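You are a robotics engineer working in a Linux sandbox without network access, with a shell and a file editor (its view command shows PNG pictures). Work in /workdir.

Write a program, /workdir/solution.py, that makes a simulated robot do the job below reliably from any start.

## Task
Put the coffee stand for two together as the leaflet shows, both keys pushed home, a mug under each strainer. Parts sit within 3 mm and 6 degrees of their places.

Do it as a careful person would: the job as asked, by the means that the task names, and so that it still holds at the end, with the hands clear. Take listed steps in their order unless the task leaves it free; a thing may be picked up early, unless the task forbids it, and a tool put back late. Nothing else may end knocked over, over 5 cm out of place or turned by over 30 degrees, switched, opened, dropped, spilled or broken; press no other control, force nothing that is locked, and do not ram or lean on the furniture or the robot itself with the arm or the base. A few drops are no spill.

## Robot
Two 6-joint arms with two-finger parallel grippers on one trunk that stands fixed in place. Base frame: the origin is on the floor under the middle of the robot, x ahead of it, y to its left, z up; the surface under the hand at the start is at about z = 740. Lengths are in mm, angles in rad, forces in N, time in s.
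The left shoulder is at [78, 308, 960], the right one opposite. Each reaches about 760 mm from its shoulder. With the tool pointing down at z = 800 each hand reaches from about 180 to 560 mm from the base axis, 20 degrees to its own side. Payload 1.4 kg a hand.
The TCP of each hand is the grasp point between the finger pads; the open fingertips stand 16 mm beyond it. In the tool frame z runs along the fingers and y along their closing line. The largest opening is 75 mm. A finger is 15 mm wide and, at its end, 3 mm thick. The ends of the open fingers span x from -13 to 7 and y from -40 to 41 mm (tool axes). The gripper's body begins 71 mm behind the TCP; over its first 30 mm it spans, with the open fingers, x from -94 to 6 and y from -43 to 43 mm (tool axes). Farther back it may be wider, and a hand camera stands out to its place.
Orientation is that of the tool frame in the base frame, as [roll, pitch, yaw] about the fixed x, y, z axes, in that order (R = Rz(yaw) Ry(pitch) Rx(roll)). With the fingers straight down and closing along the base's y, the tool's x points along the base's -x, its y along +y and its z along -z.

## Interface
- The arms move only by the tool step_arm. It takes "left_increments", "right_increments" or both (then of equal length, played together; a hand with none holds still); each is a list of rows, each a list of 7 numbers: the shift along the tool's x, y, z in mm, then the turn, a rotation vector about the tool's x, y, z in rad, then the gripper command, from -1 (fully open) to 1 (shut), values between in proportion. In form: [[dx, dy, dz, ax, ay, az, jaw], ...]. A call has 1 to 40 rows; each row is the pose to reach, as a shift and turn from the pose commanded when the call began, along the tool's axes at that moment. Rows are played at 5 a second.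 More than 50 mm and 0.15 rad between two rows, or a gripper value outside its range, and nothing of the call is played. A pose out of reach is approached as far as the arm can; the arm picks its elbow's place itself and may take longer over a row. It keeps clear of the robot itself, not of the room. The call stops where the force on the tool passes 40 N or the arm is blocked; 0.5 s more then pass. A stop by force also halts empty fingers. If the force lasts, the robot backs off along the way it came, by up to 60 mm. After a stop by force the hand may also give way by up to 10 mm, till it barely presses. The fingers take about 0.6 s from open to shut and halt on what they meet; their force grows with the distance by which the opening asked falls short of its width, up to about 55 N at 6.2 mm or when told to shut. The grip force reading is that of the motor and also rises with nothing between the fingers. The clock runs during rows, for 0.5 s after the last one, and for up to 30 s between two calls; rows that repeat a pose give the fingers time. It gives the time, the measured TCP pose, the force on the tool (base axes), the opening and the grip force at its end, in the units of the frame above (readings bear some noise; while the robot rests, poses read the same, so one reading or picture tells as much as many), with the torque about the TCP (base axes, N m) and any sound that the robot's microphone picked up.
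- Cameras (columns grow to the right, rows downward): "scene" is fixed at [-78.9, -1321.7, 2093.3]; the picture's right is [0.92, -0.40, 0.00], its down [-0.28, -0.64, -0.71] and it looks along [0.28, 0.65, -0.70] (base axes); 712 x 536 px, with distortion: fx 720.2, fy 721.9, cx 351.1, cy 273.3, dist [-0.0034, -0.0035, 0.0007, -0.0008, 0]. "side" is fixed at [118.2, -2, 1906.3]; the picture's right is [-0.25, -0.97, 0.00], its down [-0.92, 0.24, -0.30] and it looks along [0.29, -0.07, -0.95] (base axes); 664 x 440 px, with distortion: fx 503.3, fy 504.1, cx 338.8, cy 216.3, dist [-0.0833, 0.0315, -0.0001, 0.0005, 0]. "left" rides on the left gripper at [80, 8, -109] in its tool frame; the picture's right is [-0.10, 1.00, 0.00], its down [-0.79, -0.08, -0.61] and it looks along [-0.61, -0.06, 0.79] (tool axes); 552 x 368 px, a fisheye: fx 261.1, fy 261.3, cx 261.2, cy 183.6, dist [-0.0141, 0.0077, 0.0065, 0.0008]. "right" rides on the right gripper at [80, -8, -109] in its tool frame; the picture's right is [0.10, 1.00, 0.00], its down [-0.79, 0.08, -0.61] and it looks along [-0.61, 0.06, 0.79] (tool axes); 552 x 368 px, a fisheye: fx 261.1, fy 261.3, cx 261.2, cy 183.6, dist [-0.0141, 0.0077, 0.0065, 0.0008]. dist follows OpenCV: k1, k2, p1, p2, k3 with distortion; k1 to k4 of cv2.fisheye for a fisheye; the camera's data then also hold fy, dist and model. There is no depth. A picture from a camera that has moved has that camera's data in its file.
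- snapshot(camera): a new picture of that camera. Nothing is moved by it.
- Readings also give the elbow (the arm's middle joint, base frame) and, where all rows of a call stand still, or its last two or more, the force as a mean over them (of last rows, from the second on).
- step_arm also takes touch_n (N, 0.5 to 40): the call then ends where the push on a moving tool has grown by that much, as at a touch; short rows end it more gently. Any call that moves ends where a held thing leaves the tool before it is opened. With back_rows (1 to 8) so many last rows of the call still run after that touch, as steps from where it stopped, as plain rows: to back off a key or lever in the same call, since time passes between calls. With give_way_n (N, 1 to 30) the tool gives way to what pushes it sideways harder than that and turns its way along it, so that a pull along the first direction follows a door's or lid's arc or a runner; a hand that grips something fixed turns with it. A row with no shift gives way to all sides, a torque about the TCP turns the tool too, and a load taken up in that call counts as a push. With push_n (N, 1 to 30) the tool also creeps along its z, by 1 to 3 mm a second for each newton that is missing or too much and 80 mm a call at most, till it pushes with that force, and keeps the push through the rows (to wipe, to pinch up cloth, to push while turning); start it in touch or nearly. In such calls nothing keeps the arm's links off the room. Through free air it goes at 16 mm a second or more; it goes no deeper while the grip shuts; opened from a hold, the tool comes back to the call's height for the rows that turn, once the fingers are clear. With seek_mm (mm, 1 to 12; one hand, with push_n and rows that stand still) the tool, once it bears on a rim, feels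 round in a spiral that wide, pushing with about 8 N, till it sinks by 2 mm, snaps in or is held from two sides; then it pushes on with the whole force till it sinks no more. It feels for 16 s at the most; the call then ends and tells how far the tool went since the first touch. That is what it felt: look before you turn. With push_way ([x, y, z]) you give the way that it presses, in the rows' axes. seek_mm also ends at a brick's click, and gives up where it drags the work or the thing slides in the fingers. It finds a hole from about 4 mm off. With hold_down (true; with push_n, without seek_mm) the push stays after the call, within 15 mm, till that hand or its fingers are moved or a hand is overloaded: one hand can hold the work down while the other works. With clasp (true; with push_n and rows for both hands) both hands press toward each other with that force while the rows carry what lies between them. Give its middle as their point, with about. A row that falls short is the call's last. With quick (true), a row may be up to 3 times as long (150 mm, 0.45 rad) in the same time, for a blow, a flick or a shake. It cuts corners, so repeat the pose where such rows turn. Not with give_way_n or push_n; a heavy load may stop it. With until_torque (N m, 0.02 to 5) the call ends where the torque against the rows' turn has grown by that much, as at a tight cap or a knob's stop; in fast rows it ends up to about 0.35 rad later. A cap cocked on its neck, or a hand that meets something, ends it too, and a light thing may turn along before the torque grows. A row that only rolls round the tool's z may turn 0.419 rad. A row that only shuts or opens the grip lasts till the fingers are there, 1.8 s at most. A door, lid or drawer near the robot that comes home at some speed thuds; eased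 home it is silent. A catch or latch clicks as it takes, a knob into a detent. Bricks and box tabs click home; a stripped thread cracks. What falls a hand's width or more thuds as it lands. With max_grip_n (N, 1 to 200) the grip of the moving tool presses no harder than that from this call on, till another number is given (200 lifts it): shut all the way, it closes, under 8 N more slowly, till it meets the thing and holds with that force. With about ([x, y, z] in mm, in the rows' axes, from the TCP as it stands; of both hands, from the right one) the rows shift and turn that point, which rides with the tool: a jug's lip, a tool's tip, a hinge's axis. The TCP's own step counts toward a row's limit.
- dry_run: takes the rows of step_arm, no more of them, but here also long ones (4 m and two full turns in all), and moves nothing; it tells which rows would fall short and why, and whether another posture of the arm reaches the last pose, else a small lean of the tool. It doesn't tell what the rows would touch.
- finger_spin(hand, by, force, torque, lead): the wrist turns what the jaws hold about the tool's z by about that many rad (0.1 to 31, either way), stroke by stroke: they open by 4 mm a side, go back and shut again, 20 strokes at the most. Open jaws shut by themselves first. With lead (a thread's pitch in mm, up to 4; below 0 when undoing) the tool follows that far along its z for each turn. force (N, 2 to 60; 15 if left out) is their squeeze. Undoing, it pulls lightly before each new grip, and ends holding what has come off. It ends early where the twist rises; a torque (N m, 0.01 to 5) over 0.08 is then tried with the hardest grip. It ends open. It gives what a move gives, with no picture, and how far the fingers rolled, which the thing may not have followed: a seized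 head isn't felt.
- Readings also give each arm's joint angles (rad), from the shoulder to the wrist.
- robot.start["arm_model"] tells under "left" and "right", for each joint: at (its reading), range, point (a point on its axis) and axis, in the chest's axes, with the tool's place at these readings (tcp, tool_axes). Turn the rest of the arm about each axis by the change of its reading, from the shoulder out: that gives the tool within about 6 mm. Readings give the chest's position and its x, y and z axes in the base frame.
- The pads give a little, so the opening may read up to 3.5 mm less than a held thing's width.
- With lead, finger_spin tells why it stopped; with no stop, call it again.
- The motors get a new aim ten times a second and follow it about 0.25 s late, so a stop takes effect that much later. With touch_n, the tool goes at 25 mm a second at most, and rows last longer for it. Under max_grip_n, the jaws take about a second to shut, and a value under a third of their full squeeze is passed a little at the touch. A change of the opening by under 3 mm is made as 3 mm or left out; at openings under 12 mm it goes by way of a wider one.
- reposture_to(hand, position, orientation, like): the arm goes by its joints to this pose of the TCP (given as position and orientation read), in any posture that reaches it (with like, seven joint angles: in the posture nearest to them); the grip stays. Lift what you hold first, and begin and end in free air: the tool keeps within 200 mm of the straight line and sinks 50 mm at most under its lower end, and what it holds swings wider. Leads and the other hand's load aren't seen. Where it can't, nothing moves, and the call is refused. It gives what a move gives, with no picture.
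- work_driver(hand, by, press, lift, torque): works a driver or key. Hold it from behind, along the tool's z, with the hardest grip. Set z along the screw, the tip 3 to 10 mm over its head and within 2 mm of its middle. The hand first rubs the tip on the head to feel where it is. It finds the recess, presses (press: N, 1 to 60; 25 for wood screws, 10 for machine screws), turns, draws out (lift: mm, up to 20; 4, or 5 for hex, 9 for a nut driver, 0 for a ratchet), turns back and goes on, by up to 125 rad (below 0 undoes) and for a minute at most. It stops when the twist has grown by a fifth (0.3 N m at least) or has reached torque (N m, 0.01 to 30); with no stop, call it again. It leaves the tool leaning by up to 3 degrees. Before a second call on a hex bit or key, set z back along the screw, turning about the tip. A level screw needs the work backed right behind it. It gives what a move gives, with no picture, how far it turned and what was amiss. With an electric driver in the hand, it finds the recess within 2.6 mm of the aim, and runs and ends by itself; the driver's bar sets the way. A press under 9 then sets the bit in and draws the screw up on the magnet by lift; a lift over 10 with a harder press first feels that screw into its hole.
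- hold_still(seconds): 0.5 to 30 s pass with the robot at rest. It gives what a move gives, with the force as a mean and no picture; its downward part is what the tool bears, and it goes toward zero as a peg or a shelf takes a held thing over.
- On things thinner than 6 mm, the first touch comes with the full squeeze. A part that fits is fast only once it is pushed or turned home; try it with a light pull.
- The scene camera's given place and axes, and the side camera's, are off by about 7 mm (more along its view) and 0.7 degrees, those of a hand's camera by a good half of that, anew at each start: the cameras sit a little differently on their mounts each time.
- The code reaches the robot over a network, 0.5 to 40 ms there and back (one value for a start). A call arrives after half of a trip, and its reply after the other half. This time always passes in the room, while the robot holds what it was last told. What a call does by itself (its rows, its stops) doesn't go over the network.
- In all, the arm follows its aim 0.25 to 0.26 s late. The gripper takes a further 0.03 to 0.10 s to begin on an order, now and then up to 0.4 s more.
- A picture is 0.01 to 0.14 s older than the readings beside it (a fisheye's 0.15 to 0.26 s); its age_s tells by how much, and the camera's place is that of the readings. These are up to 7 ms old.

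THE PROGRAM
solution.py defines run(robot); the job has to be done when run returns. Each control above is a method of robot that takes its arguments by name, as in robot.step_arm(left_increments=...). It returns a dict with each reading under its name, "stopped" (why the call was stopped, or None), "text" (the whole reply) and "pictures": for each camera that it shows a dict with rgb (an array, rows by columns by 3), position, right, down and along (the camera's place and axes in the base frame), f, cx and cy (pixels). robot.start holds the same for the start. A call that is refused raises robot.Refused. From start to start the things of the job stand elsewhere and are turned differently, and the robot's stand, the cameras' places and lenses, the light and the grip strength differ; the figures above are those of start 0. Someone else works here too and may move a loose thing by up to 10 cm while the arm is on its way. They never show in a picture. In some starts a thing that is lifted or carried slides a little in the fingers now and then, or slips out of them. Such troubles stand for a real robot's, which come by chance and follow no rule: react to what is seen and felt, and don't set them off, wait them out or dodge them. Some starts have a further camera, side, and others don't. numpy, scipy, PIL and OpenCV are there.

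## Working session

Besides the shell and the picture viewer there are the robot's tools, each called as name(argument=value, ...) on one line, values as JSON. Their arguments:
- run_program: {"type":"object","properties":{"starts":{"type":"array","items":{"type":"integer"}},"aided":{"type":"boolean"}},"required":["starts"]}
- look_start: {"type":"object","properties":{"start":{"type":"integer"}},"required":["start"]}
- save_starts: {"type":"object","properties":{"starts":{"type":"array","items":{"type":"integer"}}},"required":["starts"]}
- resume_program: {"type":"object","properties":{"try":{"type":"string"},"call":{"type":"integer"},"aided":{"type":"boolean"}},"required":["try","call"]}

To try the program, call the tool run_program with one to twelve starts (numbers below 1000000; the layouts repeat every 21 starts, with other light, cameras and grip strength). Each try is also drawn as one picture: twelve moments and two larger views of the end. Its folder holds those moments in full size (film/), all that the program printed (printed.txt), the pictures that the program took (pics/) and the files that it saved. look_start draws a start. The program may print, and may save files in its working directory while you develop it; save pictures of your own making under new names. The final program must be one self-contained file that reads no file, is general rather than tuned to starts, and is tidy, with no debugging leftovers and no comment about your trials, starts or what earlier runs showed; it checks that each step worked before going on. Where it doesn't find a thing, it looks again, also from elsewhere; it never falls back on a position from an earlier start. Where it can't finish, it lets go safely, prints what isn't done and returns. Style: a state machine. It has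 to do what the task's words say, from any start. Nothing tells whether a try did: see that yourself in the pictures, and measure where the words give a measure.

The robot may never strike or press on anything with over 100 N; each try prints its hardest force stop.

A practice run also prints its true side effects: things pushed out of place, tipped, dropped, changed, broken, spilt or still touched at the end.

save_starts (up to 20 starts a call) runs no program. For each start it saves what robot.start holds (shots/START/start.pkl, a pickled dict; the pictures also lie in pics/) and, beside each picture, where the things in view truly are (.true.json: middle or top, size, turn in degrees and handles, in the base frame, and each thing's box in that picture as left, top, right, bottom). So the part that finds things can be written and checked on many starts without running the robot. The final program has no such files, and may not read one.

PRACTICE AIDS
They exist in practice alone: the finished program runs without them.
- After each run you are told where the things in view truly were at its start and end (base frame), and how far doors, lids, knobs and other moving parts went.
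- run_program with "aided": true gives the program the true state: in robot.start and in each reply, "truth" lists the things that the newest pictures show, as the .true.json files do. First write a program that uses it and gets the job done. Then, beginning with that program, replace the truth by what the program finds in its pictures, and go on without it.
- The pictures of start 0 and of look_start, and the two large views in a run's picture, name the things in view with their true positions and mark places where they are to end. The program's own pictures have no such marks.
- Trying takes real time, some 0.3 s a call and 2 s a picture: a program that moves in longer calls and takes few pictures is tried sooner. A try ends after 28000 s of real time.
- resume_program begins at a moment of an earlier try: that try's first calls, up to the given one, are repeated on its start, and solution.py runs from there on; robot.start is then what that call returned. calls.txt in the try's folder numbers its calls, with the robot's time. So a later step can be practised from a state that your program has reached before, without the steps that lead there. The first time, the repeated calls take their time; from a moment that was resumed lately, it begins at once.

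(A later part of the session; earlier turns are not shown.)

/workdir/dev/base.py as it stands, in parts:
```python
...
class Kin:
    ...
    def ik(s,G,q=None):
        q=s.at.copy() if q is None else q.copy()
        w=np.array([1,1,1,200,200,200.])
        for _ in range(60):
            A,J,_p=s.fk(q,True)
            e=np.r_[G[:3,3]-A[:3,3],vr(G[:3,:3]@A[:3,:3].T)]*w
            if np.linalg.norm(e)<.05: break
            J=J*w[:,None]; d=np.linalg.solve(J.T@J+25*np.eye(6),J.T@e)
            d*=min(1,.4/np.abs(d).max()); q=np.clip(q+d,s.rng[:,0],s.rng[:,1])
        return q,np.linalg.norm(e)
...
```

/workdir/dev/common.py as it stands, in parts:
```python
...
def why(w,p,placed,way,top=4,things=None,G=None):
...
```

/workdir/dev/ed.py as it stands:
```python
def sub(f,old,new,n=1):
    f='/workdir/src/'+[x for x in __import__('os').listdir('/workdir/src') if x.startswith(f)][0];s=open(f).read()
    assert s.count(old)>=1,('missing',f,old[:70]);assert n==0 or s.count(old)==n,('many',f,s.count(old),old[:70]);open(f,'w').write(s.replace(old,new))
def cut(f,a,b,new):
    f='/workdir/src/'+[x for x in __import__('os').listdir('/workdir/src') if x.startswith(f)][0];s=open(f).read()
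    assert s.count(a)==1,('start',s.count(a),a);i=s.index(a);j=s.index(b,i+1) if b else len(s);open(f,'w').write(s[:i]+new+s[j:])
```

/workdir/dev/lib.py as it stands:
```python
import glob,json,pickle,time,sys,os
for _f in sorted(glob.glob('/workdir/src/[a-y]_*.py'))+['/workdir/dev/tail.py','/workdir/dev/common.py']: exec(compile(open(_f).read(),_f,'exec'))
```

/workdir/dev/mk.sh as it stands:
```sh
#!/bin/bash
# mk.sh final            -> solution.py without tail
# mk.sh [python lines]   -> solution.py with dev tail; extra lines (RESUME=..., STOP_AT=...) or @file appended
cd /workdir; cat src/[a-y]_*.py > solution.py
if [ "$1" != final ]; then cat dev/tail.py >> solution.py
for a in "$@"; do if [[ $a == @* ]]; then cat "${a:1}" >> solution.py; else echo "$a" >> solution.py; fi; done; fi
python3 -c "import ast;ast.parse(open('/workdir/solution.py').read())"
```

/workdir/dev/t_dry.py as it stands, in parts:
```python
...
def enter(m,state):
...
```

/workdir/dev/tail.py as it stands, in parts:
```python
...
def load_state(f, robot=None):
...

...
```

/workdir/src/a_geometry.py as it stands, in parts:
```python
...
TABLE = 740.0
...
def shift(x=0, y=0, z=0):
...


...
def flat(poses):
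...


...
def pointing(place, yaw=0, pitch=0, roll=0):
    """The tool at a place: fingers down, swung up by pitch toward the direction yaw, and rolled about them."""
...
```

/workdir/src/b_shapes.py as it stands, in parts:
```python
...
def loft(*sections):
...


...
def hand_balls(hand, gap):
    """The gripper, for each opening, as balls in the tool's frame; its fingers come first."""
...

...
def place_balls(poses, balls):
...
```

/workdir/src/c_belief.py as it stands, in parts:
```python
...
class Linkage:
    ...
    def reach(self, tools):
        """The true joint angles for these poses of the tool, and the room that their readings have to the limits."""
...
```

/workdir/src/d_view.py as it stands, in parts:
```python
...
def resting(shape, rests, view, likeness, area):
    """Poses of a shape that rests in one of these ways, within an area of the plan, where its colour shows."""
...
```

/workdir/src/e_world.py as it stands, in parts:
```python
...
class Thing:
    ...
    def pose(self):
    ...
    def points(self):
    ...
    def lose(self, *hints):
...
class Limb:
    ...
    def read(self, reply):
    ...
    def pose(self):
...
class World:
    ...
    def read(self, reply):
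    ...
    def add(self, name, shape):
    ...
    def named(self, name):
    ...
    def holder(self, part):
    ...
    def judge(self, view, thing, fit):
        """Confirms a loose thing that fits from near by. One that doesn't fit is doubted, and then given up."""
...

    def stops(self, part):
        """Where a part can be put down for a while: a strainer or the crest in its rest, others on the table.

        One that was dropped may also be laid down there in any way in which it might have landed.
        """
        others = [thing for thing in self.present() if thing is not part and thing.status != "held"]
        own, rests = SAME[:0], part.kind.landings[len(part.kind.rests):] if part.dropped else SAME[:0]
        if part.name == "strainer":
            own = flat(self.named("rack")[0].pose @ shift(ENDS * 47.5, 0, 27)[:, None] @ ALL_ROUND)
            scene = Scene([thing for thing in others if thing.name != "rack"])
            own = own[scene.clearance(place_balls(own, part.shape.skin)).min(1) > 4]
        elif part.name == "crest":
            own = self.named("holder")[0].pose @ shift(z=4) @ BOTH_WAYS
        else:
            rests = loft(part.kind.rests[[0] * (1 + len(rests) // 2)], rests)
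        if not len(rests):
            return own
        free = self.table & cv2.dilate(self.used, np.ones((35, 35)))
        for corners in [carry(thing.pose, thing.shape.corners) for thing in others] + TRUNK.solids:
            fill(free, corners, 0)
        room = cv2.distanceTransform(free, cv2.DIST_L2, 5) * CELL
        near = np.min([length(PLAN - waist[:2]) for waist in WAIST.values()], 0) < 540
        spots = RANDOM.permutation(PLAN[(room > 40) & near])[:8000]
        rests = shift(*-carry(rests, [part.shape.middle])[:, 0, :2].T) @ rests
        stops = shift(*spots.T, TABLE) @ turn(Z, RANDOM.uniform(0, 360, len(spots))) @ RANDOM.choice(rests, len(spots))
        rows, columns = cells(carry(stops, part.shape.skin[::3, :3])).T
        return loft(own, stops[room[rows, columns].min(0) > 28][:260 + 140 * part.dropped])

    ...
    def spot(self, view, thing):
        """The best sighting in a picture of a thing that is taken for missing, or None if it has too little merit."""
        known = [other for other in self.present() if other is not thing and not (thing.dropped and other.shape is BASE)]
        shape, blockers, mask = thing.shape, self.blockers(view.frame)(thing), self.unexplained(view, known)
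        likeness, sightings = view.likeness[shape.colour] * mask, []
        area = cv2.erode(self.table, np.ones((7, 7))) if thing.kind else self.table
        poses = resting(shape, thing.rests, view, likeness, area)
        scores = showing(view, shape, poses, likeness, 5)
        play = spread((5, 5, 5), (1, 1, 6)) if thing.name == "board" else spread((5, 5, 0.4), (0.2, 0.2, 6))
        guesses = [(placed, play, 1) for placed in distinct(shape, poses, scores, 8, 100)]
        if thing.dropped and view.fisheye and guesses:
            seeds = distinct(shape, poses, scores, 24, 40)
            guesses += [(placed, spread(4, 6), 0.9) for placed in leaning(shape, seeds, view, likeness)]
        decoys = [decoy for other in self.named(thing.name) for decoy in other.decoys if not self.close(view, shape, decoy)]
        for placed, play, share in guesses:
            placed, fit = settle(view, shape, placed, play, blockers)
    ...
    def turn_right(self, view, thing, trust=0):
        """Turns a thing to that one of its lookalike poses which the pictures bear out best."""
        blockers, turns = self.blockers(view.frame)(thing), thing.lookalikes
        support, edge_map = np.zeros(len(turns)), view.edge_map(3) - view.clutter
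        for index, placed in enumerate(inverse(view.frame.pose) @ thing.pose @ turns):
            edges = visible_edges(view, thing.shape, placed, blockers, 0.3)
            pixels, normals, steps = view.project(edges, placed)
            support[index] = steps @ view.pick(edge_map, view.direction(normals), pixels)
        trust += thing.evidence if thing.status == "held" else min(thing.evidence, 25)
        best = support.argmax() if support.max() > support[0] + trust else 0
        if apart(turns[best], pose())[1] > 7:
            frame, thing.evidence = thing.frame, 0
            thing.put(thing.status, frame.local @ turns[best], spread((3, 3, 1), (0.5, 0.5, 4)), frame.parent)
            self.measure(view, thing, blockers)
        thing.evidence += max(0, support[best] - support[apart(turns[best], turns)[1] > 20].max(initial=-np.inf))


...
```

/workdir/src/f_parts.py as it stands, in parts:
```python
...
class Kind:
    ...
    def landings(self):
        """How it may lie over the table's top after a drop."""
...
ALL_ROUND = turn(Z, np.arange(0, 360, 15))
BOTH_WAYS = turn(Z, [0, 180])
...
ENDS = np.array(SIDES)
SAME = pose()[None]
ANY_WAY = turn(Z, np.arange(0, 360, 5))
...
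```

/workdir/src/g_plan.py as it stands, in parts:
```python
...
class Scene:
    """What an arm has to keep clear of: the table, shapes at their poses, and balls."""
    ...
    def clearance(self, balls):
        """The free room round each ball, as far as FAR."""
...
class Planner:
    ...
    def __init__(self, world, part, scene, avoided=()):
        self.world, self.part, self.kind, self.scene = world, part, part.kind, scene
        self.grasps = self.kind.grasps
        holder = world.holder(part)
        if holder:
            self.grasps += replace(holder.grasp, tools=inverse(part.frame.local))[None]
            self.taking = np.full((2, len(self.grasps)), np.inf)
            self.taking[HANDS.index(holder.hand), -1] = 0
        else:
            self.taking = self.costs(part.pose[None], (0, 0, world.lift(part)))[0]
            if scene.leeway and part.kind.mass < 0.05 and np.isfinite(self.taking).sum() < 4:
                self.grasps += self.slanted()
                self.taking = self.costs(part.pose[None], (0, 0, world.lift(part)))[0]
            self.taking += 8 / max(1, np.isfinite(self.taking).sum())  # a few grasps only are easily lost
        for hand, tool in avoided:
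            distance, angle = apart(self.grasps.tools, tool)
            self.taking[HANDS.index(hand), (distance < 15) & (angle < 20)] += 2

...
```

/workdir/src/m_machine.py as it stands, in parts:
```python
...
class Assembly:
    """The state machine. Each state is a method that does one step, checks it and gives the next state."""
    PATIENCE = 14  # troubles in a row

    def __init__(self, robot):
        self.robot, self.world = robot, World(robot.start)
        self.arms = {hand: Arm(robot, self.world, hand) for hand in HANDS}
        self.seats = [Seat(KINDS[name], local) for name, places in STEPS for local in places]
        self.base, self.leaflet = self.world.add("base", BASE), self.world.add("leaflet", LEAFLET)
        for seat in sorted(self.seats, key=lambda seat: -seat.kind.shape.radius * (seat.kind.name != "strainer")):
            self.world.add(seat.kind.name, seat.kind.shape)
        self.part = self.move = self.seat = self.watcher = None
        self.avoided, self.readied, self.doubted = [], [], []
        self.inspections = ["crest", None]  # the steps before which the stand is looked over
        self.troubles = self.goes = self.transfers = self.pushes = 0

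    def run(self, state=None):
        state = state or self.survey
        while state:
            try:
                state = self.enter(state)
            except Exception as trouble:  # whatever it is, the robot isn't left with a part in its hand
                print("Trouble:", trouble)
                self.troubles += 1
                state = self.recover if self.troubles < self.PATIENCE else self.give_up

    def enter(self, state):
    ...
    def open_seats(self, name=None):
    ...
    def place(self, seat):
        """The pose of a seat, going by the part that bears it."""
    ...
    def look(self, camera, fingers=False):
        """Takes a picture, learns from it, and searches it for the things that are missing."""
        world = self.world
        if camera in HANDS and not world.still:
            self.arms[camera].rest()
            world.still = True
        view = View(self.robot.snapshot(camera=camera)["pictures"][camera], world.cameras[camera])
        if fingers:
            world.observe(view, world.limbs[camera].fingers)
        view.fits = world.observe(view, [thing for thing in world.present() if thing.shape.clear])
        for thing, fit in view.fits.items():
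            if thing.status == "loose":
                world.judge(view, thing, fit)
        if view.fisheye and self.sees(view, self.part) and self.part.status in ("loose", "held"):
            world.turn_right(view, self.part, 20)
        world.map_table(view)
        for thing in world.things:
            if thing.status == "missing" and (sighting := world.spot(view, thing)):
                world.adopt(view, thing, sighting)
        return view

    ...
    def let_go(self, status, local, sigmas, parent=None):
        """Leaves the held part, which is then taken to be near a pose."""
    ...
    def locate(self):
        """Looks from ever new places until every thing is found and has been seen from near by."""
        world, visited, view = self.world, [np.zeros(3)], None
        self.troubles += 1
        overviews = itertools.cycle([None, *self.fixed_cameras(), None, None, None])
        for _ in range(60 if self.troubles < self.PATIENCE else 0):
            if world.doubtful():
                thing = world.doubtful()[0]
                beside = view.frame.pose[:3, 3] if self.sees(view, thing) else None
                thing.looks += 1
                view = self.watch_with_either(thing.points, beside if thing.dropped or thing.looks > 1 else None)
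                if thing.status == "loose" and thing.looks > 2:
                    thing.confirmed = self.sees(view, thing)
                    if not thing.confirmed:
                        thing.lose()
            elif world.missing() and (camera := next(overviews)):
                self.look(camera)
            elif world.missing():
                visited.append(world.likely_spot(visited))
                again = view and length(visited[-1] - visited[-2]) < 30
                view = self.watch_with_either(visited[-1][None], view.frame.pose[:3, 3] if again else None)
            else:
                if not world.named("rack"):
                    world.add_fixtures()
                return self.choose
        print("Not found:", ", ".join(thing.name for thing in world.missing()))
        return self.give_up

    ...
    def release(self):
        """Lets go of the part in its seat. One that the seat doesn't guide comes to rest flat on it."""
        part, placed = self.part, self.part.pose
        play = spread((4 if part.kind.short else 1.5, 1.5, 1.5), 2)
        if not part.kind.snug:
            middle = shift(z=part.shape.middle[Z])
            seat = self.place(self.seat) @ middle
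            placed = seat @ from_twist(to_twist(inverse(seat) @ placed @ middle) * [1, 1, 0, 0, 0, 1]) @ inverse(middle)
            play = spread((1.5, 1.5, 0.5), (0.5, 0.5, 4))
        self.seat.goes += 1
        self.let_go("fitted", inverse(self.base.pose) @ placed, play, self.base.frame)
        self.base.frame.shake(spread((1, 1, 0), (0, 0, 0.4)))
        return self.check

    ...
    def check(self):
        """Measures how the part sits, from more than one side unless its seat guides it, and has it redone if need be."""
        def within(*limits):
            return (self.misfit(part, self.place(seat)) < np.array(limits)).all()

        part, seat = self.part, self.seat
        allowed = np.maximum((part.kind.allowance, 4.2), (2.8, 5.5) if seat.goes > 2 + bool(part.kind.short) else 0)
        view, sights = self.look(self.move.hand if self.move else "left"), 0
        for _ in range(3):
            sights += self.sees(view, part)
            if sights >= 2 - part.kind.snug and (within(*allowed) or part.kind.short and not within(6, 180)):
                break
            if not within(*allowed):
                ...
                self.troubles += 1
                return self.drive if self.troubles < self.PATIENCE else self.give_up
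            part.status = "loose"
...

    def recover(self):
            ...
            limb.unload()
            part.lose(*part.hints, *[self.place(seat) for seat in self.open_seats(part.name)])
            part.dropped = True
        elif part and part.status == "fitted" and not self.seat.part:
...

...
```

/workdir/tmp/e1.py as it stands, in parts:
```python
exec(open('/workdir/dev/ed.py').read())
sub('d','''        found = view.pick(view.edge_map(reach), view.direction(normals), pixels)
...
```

```bash
cd /workdir && export OMP_NUM_THREADS=1; grep -n "^TRUNK" -A3 src/b_shapes.py; python3 - <<'E'
exec(open('/workdir/dev/ed.py').read())
sub('e','''    def stops(self, part):
        """Where a part can be put down for a while: a strainer or the crest in its rest, others on the table.
''','''    def berths(self, thing):
        """The poses that a strainer can have in its rack, or the crest in its holder."""
        if thing.name == "strainer" and self.named("rack"):
            return flat(self.named("rack")[0].pose @ shift(ENDS * 47.5, 0, 27)[:, None] @ ALL_ROUND)
        if thing.name == "crest" and self.named("holder"):
            return self.named("holder")[0].pose @ shift(z=4) @ BOTH_WAYS
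        return SAME[:0]

    def stops(self, part):
        """Where a part can be put down for a while: a strainer or the crest in a berth, others on the table.
''')
sub('e','''        own, rests = SAME[:0], part.kind.landings[len(part.kind.rests):] if part.dropped else SAME[:0]
        if part.name == "strainer":
            own = flat(self.named("rack")[0].pose @ shift(ENDS * 47.5, 0, 27)[:, None] @ ALL_ROUND)
            scene = Scene([thing for thing in others if thing.name != "rack"])
            own = own[scene.clearance(place_balls(own, part.shape.skin)).min(1) > 4]
        elif part.name == "crest":
            own = self.named("holder")[0].pose @ shift(z=4) @ BOTH_WAYS
        else:
''','''        own, rests = self.berths(part), part.kind.landings[len(part.kind.rests):] if part.dropped else SAME[:0]
        if part.name == "strainer":
            scene = Scene([thing for thing in others if thing.name != "rack"])
            own = own[scene.clearance(place_balls(own, part.shape.skin)).min(1) > 4]
        elif not len(own):
''')
sub('e','''        poses = resting(shape, thing.rests, view, likeness, area)
''','''        poses = loft(resting(shape, thing.rests, view, likeness, area), self.berths(thing))
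''')
sub('e','''        trust += thing.evidence if thing.status == "held" else min(thing.evidence, 25)
''','''        trust += min(thing.evidence, {"held": np.inf, "loose": 25}.get(thing.status, 0))
''')
sub('m','''            if thing.status == "loose":
                world.judge(view, thing, fit)
''','''            if thing.status == "loose":
                world.judge(view, thing, fit)
            elif thing.status == "fitted" and thing.kind.lookalikes is ANY_WAY and view.fisheye:
                world.turn_right(view, thing, 18)
''')
sub('m','''        self.seat.goes += 1
        self.let_go("fitted"''','''        self.seat.goes += 1
        self.inspections.add(None)
        self.let_go("fitted"''')
sub('m','''self.inspections = ["crest", None]  # the steps before which the stand is looked over''','''self.inspections = {"crest"}  # the steps before which the stand is looked over; None is the end''')
sub('m','''            part.lose(*part.hints, *[self.place(seat) for seat in self.open_seats(part.name)])
''','''            below = shift(z=TABLE + 20 - part.points[:, Z].mean()) @ part.pose
            part.lose(below, *part.hints, *[self.place(seat) for seat in self.open_seats(part.name)])
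''')
sub('g','part.kind.mass < 0.05 and','part.kind.mass < 0.1 and')
E
grep -n "def loft" -A4 src/*.py; cat dev/t_whyck.py; ls runs/022_start9/ck | grep -v "look\|pic" | tail -12
```

```text
205:TRUNK = Shape("grey", [], [], [box((-80, 165), (-425, 425), (790, 875)), rod((-50, 0, 865), (-50, 0, 1900), 45),
206-                               *[rod(waist - [0, 0, 95], waist + [0, 0, 30], 55) for waist in WAIST.values()]])
207-
208-# A finger as cross-sections along the tool's z: z, its span in x, and its span outward from the pad.
src/b_shapes.py:17:def loft(*sections):
src/b_shapes.py-18-    return np.vstack(sections)
src/b_shapes.py-19-
src/b_shapes.py-20-
src/b_shapes.py-21-def rod(start, end, radius, corners=12):
exec(open('/workdir/dev/lib.py').read())
np.set_printoptions(precision=2,suppress=True,linewidth=200)
r,n,name=sys.argv[1:4]
f=[f for f in sorted(glob.glob(rundir(r)+'/ck/[0-9]*.pkl')) if int(os.path.basename(f)[:4])<=int(n)][-1];print(f)
m,st=load_state(f);w=m.world
for p in w.named(name):
    if p.status=='loose':
        print(' at',p.pose[:3,3].round(),'yaw',np.degrees(np.arctan2(p.pose[1,0],p.pose[0,0])).round(),'lift',w.lift(p));why(w,p,p.pose,(0,0,w.lift(p)),4)
        for lee in (0,1):
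            sc=Scene([t for t in w.present() if t is not p]);sc.leeway=lee;pl=Planner(w,p,sc);print('  leeway',lee,'feasible',np.isfinite(pl.taking).sum(1),pl.taking.min())
0253_recover.pkl
0255_locate.pkl
0267_choose.pkl
0269_choose.pkl
0269_recover.pkl
0270_locate.pkl
0281_choose.pkl
0283_choose.pkl
0283_recover.pkl
0284_locate.pkl
0296_choose.pkl
0299_give_up.pkl
```

```bash
cd /workdir && export OMP_NUM_THREADS=1; sed -i 's/box((-80, 165), (-425, 425), (790, 875))/box((-80, 175), (-425, 425), (790, 875))/' src/b_shapes.py; time python3 dev/t_whyck.py 22_9 267 mug; python3 - <<'E'
import cv2,numpy as np,glob
fs=sorted(glob.glob('/workdir/runs/022_start9/ov/*.jpg'))[-6:];print(fs)
ims=[cv2.resize(cv2.imread(f),(690,460)) for f in fs[:4]]
cv2.imwrite('/workdir/tmp/a.png',np.vstack([np.hstack(ims[:2]),np.hstack(ims[2:])]))
E
```

```text
/workdir/runs/022_start9/ck/0267_choose.pkl
 at [ 711. -276.  768.] yaw -178.0 lift 24
    left no IK, best room -2.18 [-2.18 -2.11 -2.15]
    right 89 w56 tcp [-6. -6. 40.] z [ 0.55  0.07 -0.83] J [  2.  78.  37.  32.   3. -93.] room 0.16 clear -2.1 (0, 0) fing14 table
    right 89 w56 tcp [-6. -6. 38.] z [ 0.56 -0.11 -0.82] J [  5.  81.  32.  33.  -9. -90.] room 0.10 clear -2.5 (0, 0) fing14 table
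    right 89 w56 tcp [-6. -6. 35.] z [ 0.56 -0.11 -0.82] J [-3. 79. 34. 33. -4. 83.] room 0.11 clear -2.9 (0, 0) fing14 table
    right 89 w56 tcp [-6. -6. 41.] z [ 0.53  0.24 -0.82] J [ -1.  78.  35.  35.  15. -96.] room 0.13 clear -3.0 (0, 0) fing14 table
  leeway 0 feasible [0 0] inf
  leeway 1 feasible [0 6] 10.908748
['/workdir/runs/022_start9/ov/0283.jpg', '/workdir/runs/022_start9/ov/0284.jpg', '/workdir/runs/022_start9/ov/0288.jpg', '/workdir/runs/022_start9/ov/0292.jpg', '/workdir/runs/022_start9/ov/0296.jpg', '/workdir/runs/022_start9/ov/0299.jpg']
real	0m16.782s
user	0m15.753s
sys	0m0.951s
```

View /workdir/tmp/a.png

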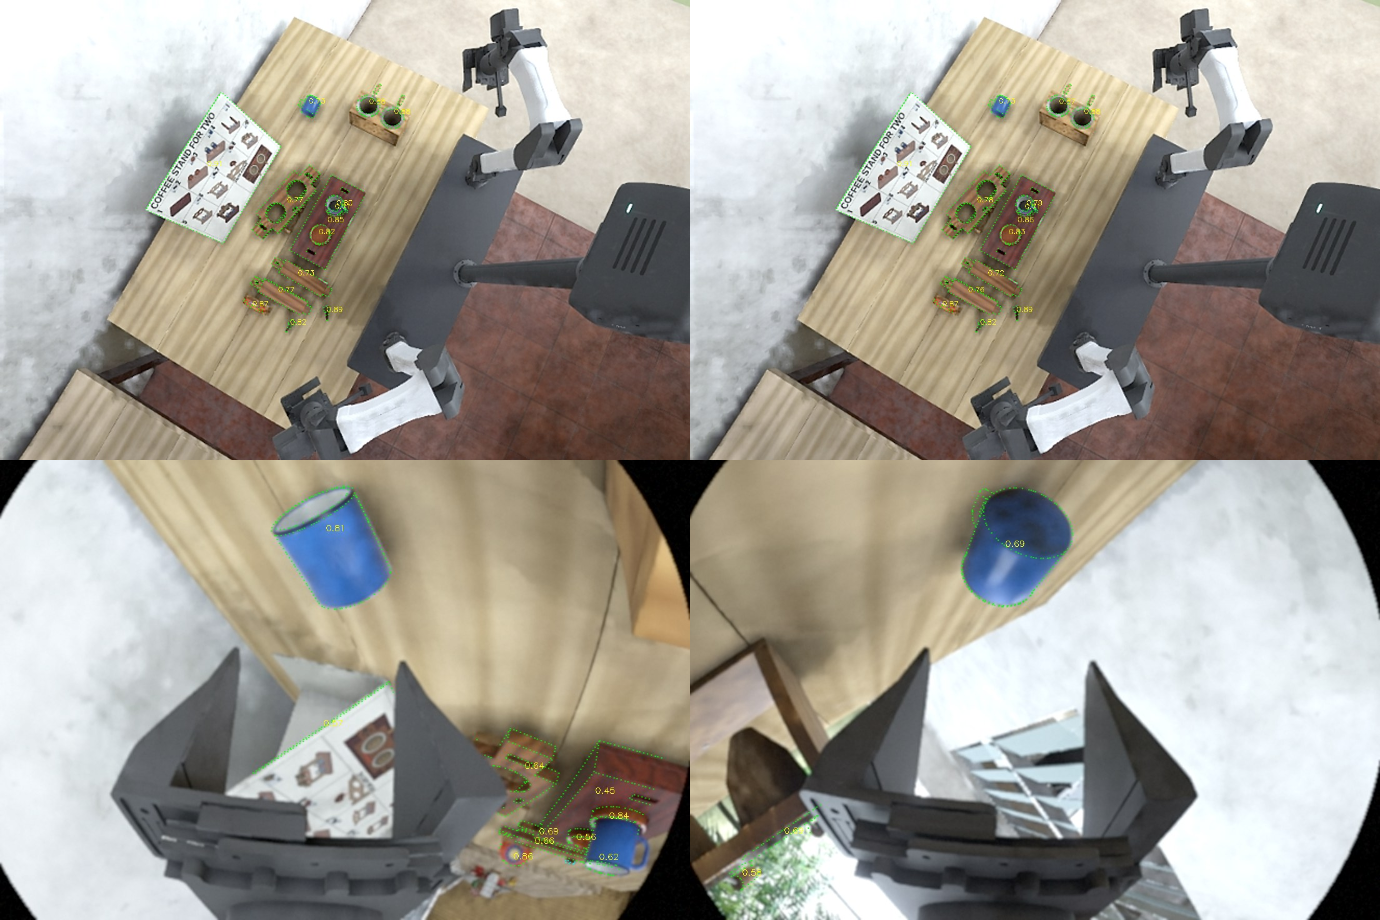

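```bash
cd /workdir && export OMP_NUM_THREADS=1; cat > tmp/t11.py <<'E'
exec(open('/workdir/dev/lib.py').read())
np.set_printoptions(precision=2,suppress=True,linewidth=200)
m,st=load_state('/workdir/runs/022_start9/ck/0267_choose.pkl');w=m.world
p=[t for t in w.named('mug') if t.status=='loose'][0];print(p.pose.round(2))
G=p.kind.grasps;print(np.unique(G.widths,return_counts=True))
g=G[G.widths==62];T=p.pose@g.tools;A,R=w.limbs['right'].linkage.reach(T)
for i in np.argsort(-R)[:6]: print(T[i,:3,3].round(),T[i,:3,2],np.degrees(A[i]).round(),R[i].round(2))
why(w,p,p.pose,(0,0,24),4,G=g)
for pitch in (30,40,45,50,55,60):
    print(pitch,[r for r in range(500,760,5) if w.limbs['right'].linkage.reach(pointing((60+r,-300,780),0,pitch))[1]>0.02][-1:], (place_balls(pointing((600,-300,780),0,pitch),hand_balls('right',75.))@[0,0,1,-1]).min()-740)
E
python3 tmp/t11.py
```

```text
[[  -0.19    0.98    0.1   711.34]
 [  -0.01    0.1    -0.99 -275.75]
 [  -0.98   -0.19   -0.01  767.86]
 [   0.      0.      0.      1.  ]]
(array([ 4., 56., 62.]), array([ 418, 2234,  216]))
[ 694. -309.  783.] [ 0.85  0.09 -0.52] [ -2.  63.  75. -16.   7.  -4.] 0.96
[ 695. -309.  783.] [ 0.93  0.1  -0.36] [ -2.  63.  84. -35.   8.  -2.] 0.95
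[ 688. -309.  771.] [ 0.85  0.09 -0.52] [ -2.  63.  77. -18.   7.  -4.] 0.95
[ 705. -308.  791.] [ 0.85  0.09 -0.52] [ -2.  64.  70. -12.   7.  -3.] 0.93
[ 689. -309.  771.] [ 0.93  0.1  -0.36] [ -3.  64.  85. -38.   8.  -2.] 0.91
[ 689. -309.  758.] [ 0.93  0.1  -0.36] [ -2.  67.  84. -39.   8.  -2.] 0.89
    left no IK, best room -3.08 [-3.08 -3.01 -3.05]
    right 19 w62 tcp [-21. -14.  31.] z [ 0.85  0.09 -0.52] J [ -2.  64.  70. -12.   7.  -3.] room 0.93 clear -15.3 (0, 0) cam rack
    right 19 w62 tcp [-21. -14.  31.] z [ 0.75  0.09 -0.66] J [-2. 69. 53. 10.  6. -4.] room 0.46 clear -15.5 (0, 0) cam rack
    right 19 w62 tcp [-12. -23.  31.] z [ 0.93  0.1  -0.36] J [ -2.  63.  84. -35.   8.  -2.] room 0.95 clear -21.8 (0, 0) cam rack
    right 19 w62 tcp [-12. -23.  31.] z [ 0.85  0.09 -0.52] J [ -2.  63.  75. -16.   7.  -4.] room 0.96 clear -26.4 (0, 0) cam rack
30 [600] 23.07197947121267
40 [640] 23.770826818618957
45 [660] 24.287187969120623
50 [675] 24.909880729317365
55 [690] 18.66136724421915
60 [705] 6.0218152745381985
```

```bash
cd /workdir && export OMP_NUM_THREADS=1; python3 - <<'E'
exec(open('/workdir/dev/ed.py').read())
sub('m','''        state = state or self.survey
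        while state:
            try:
                state = self.enter(state)
            except Exception as trouble:  # whatever it is, the robot isn't left with a part in its hand
                print("Trouble:", trouble)
                self.troubles += 1
                state = self.recover if self.troubles < self.PATIENCE else self.give_up
''','''        state, steps = state or self.survey, 0
        while state:
            steps += 1
            try:
                state = self.enter(state if self.troubles < self.PATIENCE and steps < self.STAMINA else self.give_up)
            except Exception as trouble:  # whatever it is, the robot isn't left with a part in its hand
                print("Trouble:", trouble)
                state, self.troubles = self.recover, self.troubles + 1
''')
sub('m','''    PATIENCE = 14  # troubles in a row
''','''    PATIENCE, STAMINA = 16, 700  # the most troubles in a row, and the most steps in all
''')
sub('m','''        for _ in range(60 if self.troubles < self.PATIENCE else 0):''','''        for _ in range(60):''')
sub('m','''                return self.drive if self.troubles < self.PATIENCE else self.give_up''','''                return self.drive''')
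E
dev/mk.sh "limit(6000,16)"; timeout 500 python3 dev/t_dry.py 6 11 17 | cut -c1-500
```

```text
6 57s 602c 159l  dish:l70(2) dish:l70(3) mug:l56(2) mug:l4(6) post:l50(5) post:l50(9) set_down post:l50(4) board:l40(3) key:l24(8) drive key:l24(6) drive inspect crest:l8(3) strainer:l14(8) set_down strainer:l14(2) strainer:l14(20) set_down strainer:l14(2) inspect | 
11 45s 650c 167l  dish:r70(3) dish:r70(2) mug:r56(2) mug:r56(2) key:r24(17) set_down post:r50(8) set_down post:r50(3) post:l50(13) hand_over board:r40(4) key:r18(3) drive key:l18(8) set_down key:r18(3) drive inspect crest:r8(20) strainer:r14(4) strainer:r14(6) set_down strainer:r14(2) inspect | 
17 39s 659c 166l  dish:r70(3) dish:r4(10) mug:r56(2) mug:r56(2) post:l50(3) post:r50(9) set_down post:r50(4) board:r40(4) key:r18(4) drive key:l18(10) set_down key:r18(4) drive inspect crest:r8(11) hand_over strainer:r14(6) set_down strainer:r14(2) strainer:r14(6) set_down strainer:r14(2) inspect | 
```

```bash
cd /workdir && export OMP_NUM_THREADS=1; head -30 dev/t_fake.py; timeout 500 python3 dev/t_dry.py 0 5 | cut -c1-500; df -h /workdir | tail -1
```

```text
# static check of names
import subprocess,ast,builtins
src=open('/workdir/solution.py').read();t=ast.parse(src)
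import symtable
g={};exec(compile(src,'s','exec'),g)
def walk(s):
    for x in s.get_symbols():
        if x.is_global() and x.is_referenced() and x.get_name() not in g and not hasattr(builtins,x.get_name()): print('undefined',s.get_name(),x.get_name())
    for c in s.get_children(): walk(c)
walk(symtable.symtable(src,'s','exec'))
attrs={n.attr for n in ast.walk(t) if isinstance(n,ast.Attribute) and isinstance(n.ctx,ast.Load) and isinstance(n.value,ast.Name) and n.value.id in('self','world','arm','limb','part','thing','seat','kind','move','view')}
defs={n.name for n in ast.walk(t) if isinstance(n,ast.FunctionDef)}|{n.attr for n in ast.walk(t) if isinstance(n,ast.Attribute) and isinstance(n.ctx,ast.Store)}|{n.target.id for n in ast.walk(t) if isinstance(n,ast.AnnAssign)}|{x.id for n in ast.walk(t) if isinstance(n,ast.ClassDef) for a in n.body if isinstance(a,ast.Assign) for x in ast.walk(a.targets[0]) if isinstance(x,ast.Name)}
print('attrs?',attrs-defs)
0 73s 730c 176l  dish:r70(2) dish:r4(9) mug:r56(2) mug:r56(6) set_down mug:l56(2) board:r65(15) set_down post:l50(9) set_down post:l50(2) post:l50(8) set_down post:l50(3) board:r40(5) key:l18(5) drive key:l18(11) set_down key:r24(6) drive inspect crest:l8(4) strainer:r14(7) set_down strainer:r14(2) strainer:r14(7) set_down strainer:r14(2) inspect | 
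5 38s 709c 172l  dish:r70(2) dish:r70(2) mug:r56(2) mug:r4(6) post:l50(3) post:l50(9) hand_over board:r40(15) set_down board:r40(4) key:l18(4) drive key:l18(11) set_down key:r24(6) drive inspect crest:l8(17) hand_over hand_over strainer:r14(6) set_down strainer:r14(2) strainer:r14(7) set_down strainer:r14(2) inspect | 
/dev/vda        252G   19G   64G  23% /
```

```bash
cd /workdir && export OMP_NUM_THREADS=1; python3 dev/t_fake.py; rm -rf src_bak10; cp -r src src_bak10
```

```text
undefined top side
undefined top x
undefined top z
undefined top r
undefined top waist
undefined top k
undefined top row
undefined top way
undefined top angle
undefined top kind
undefined top v
undefined top i
undefined top f
attrs? set()
```

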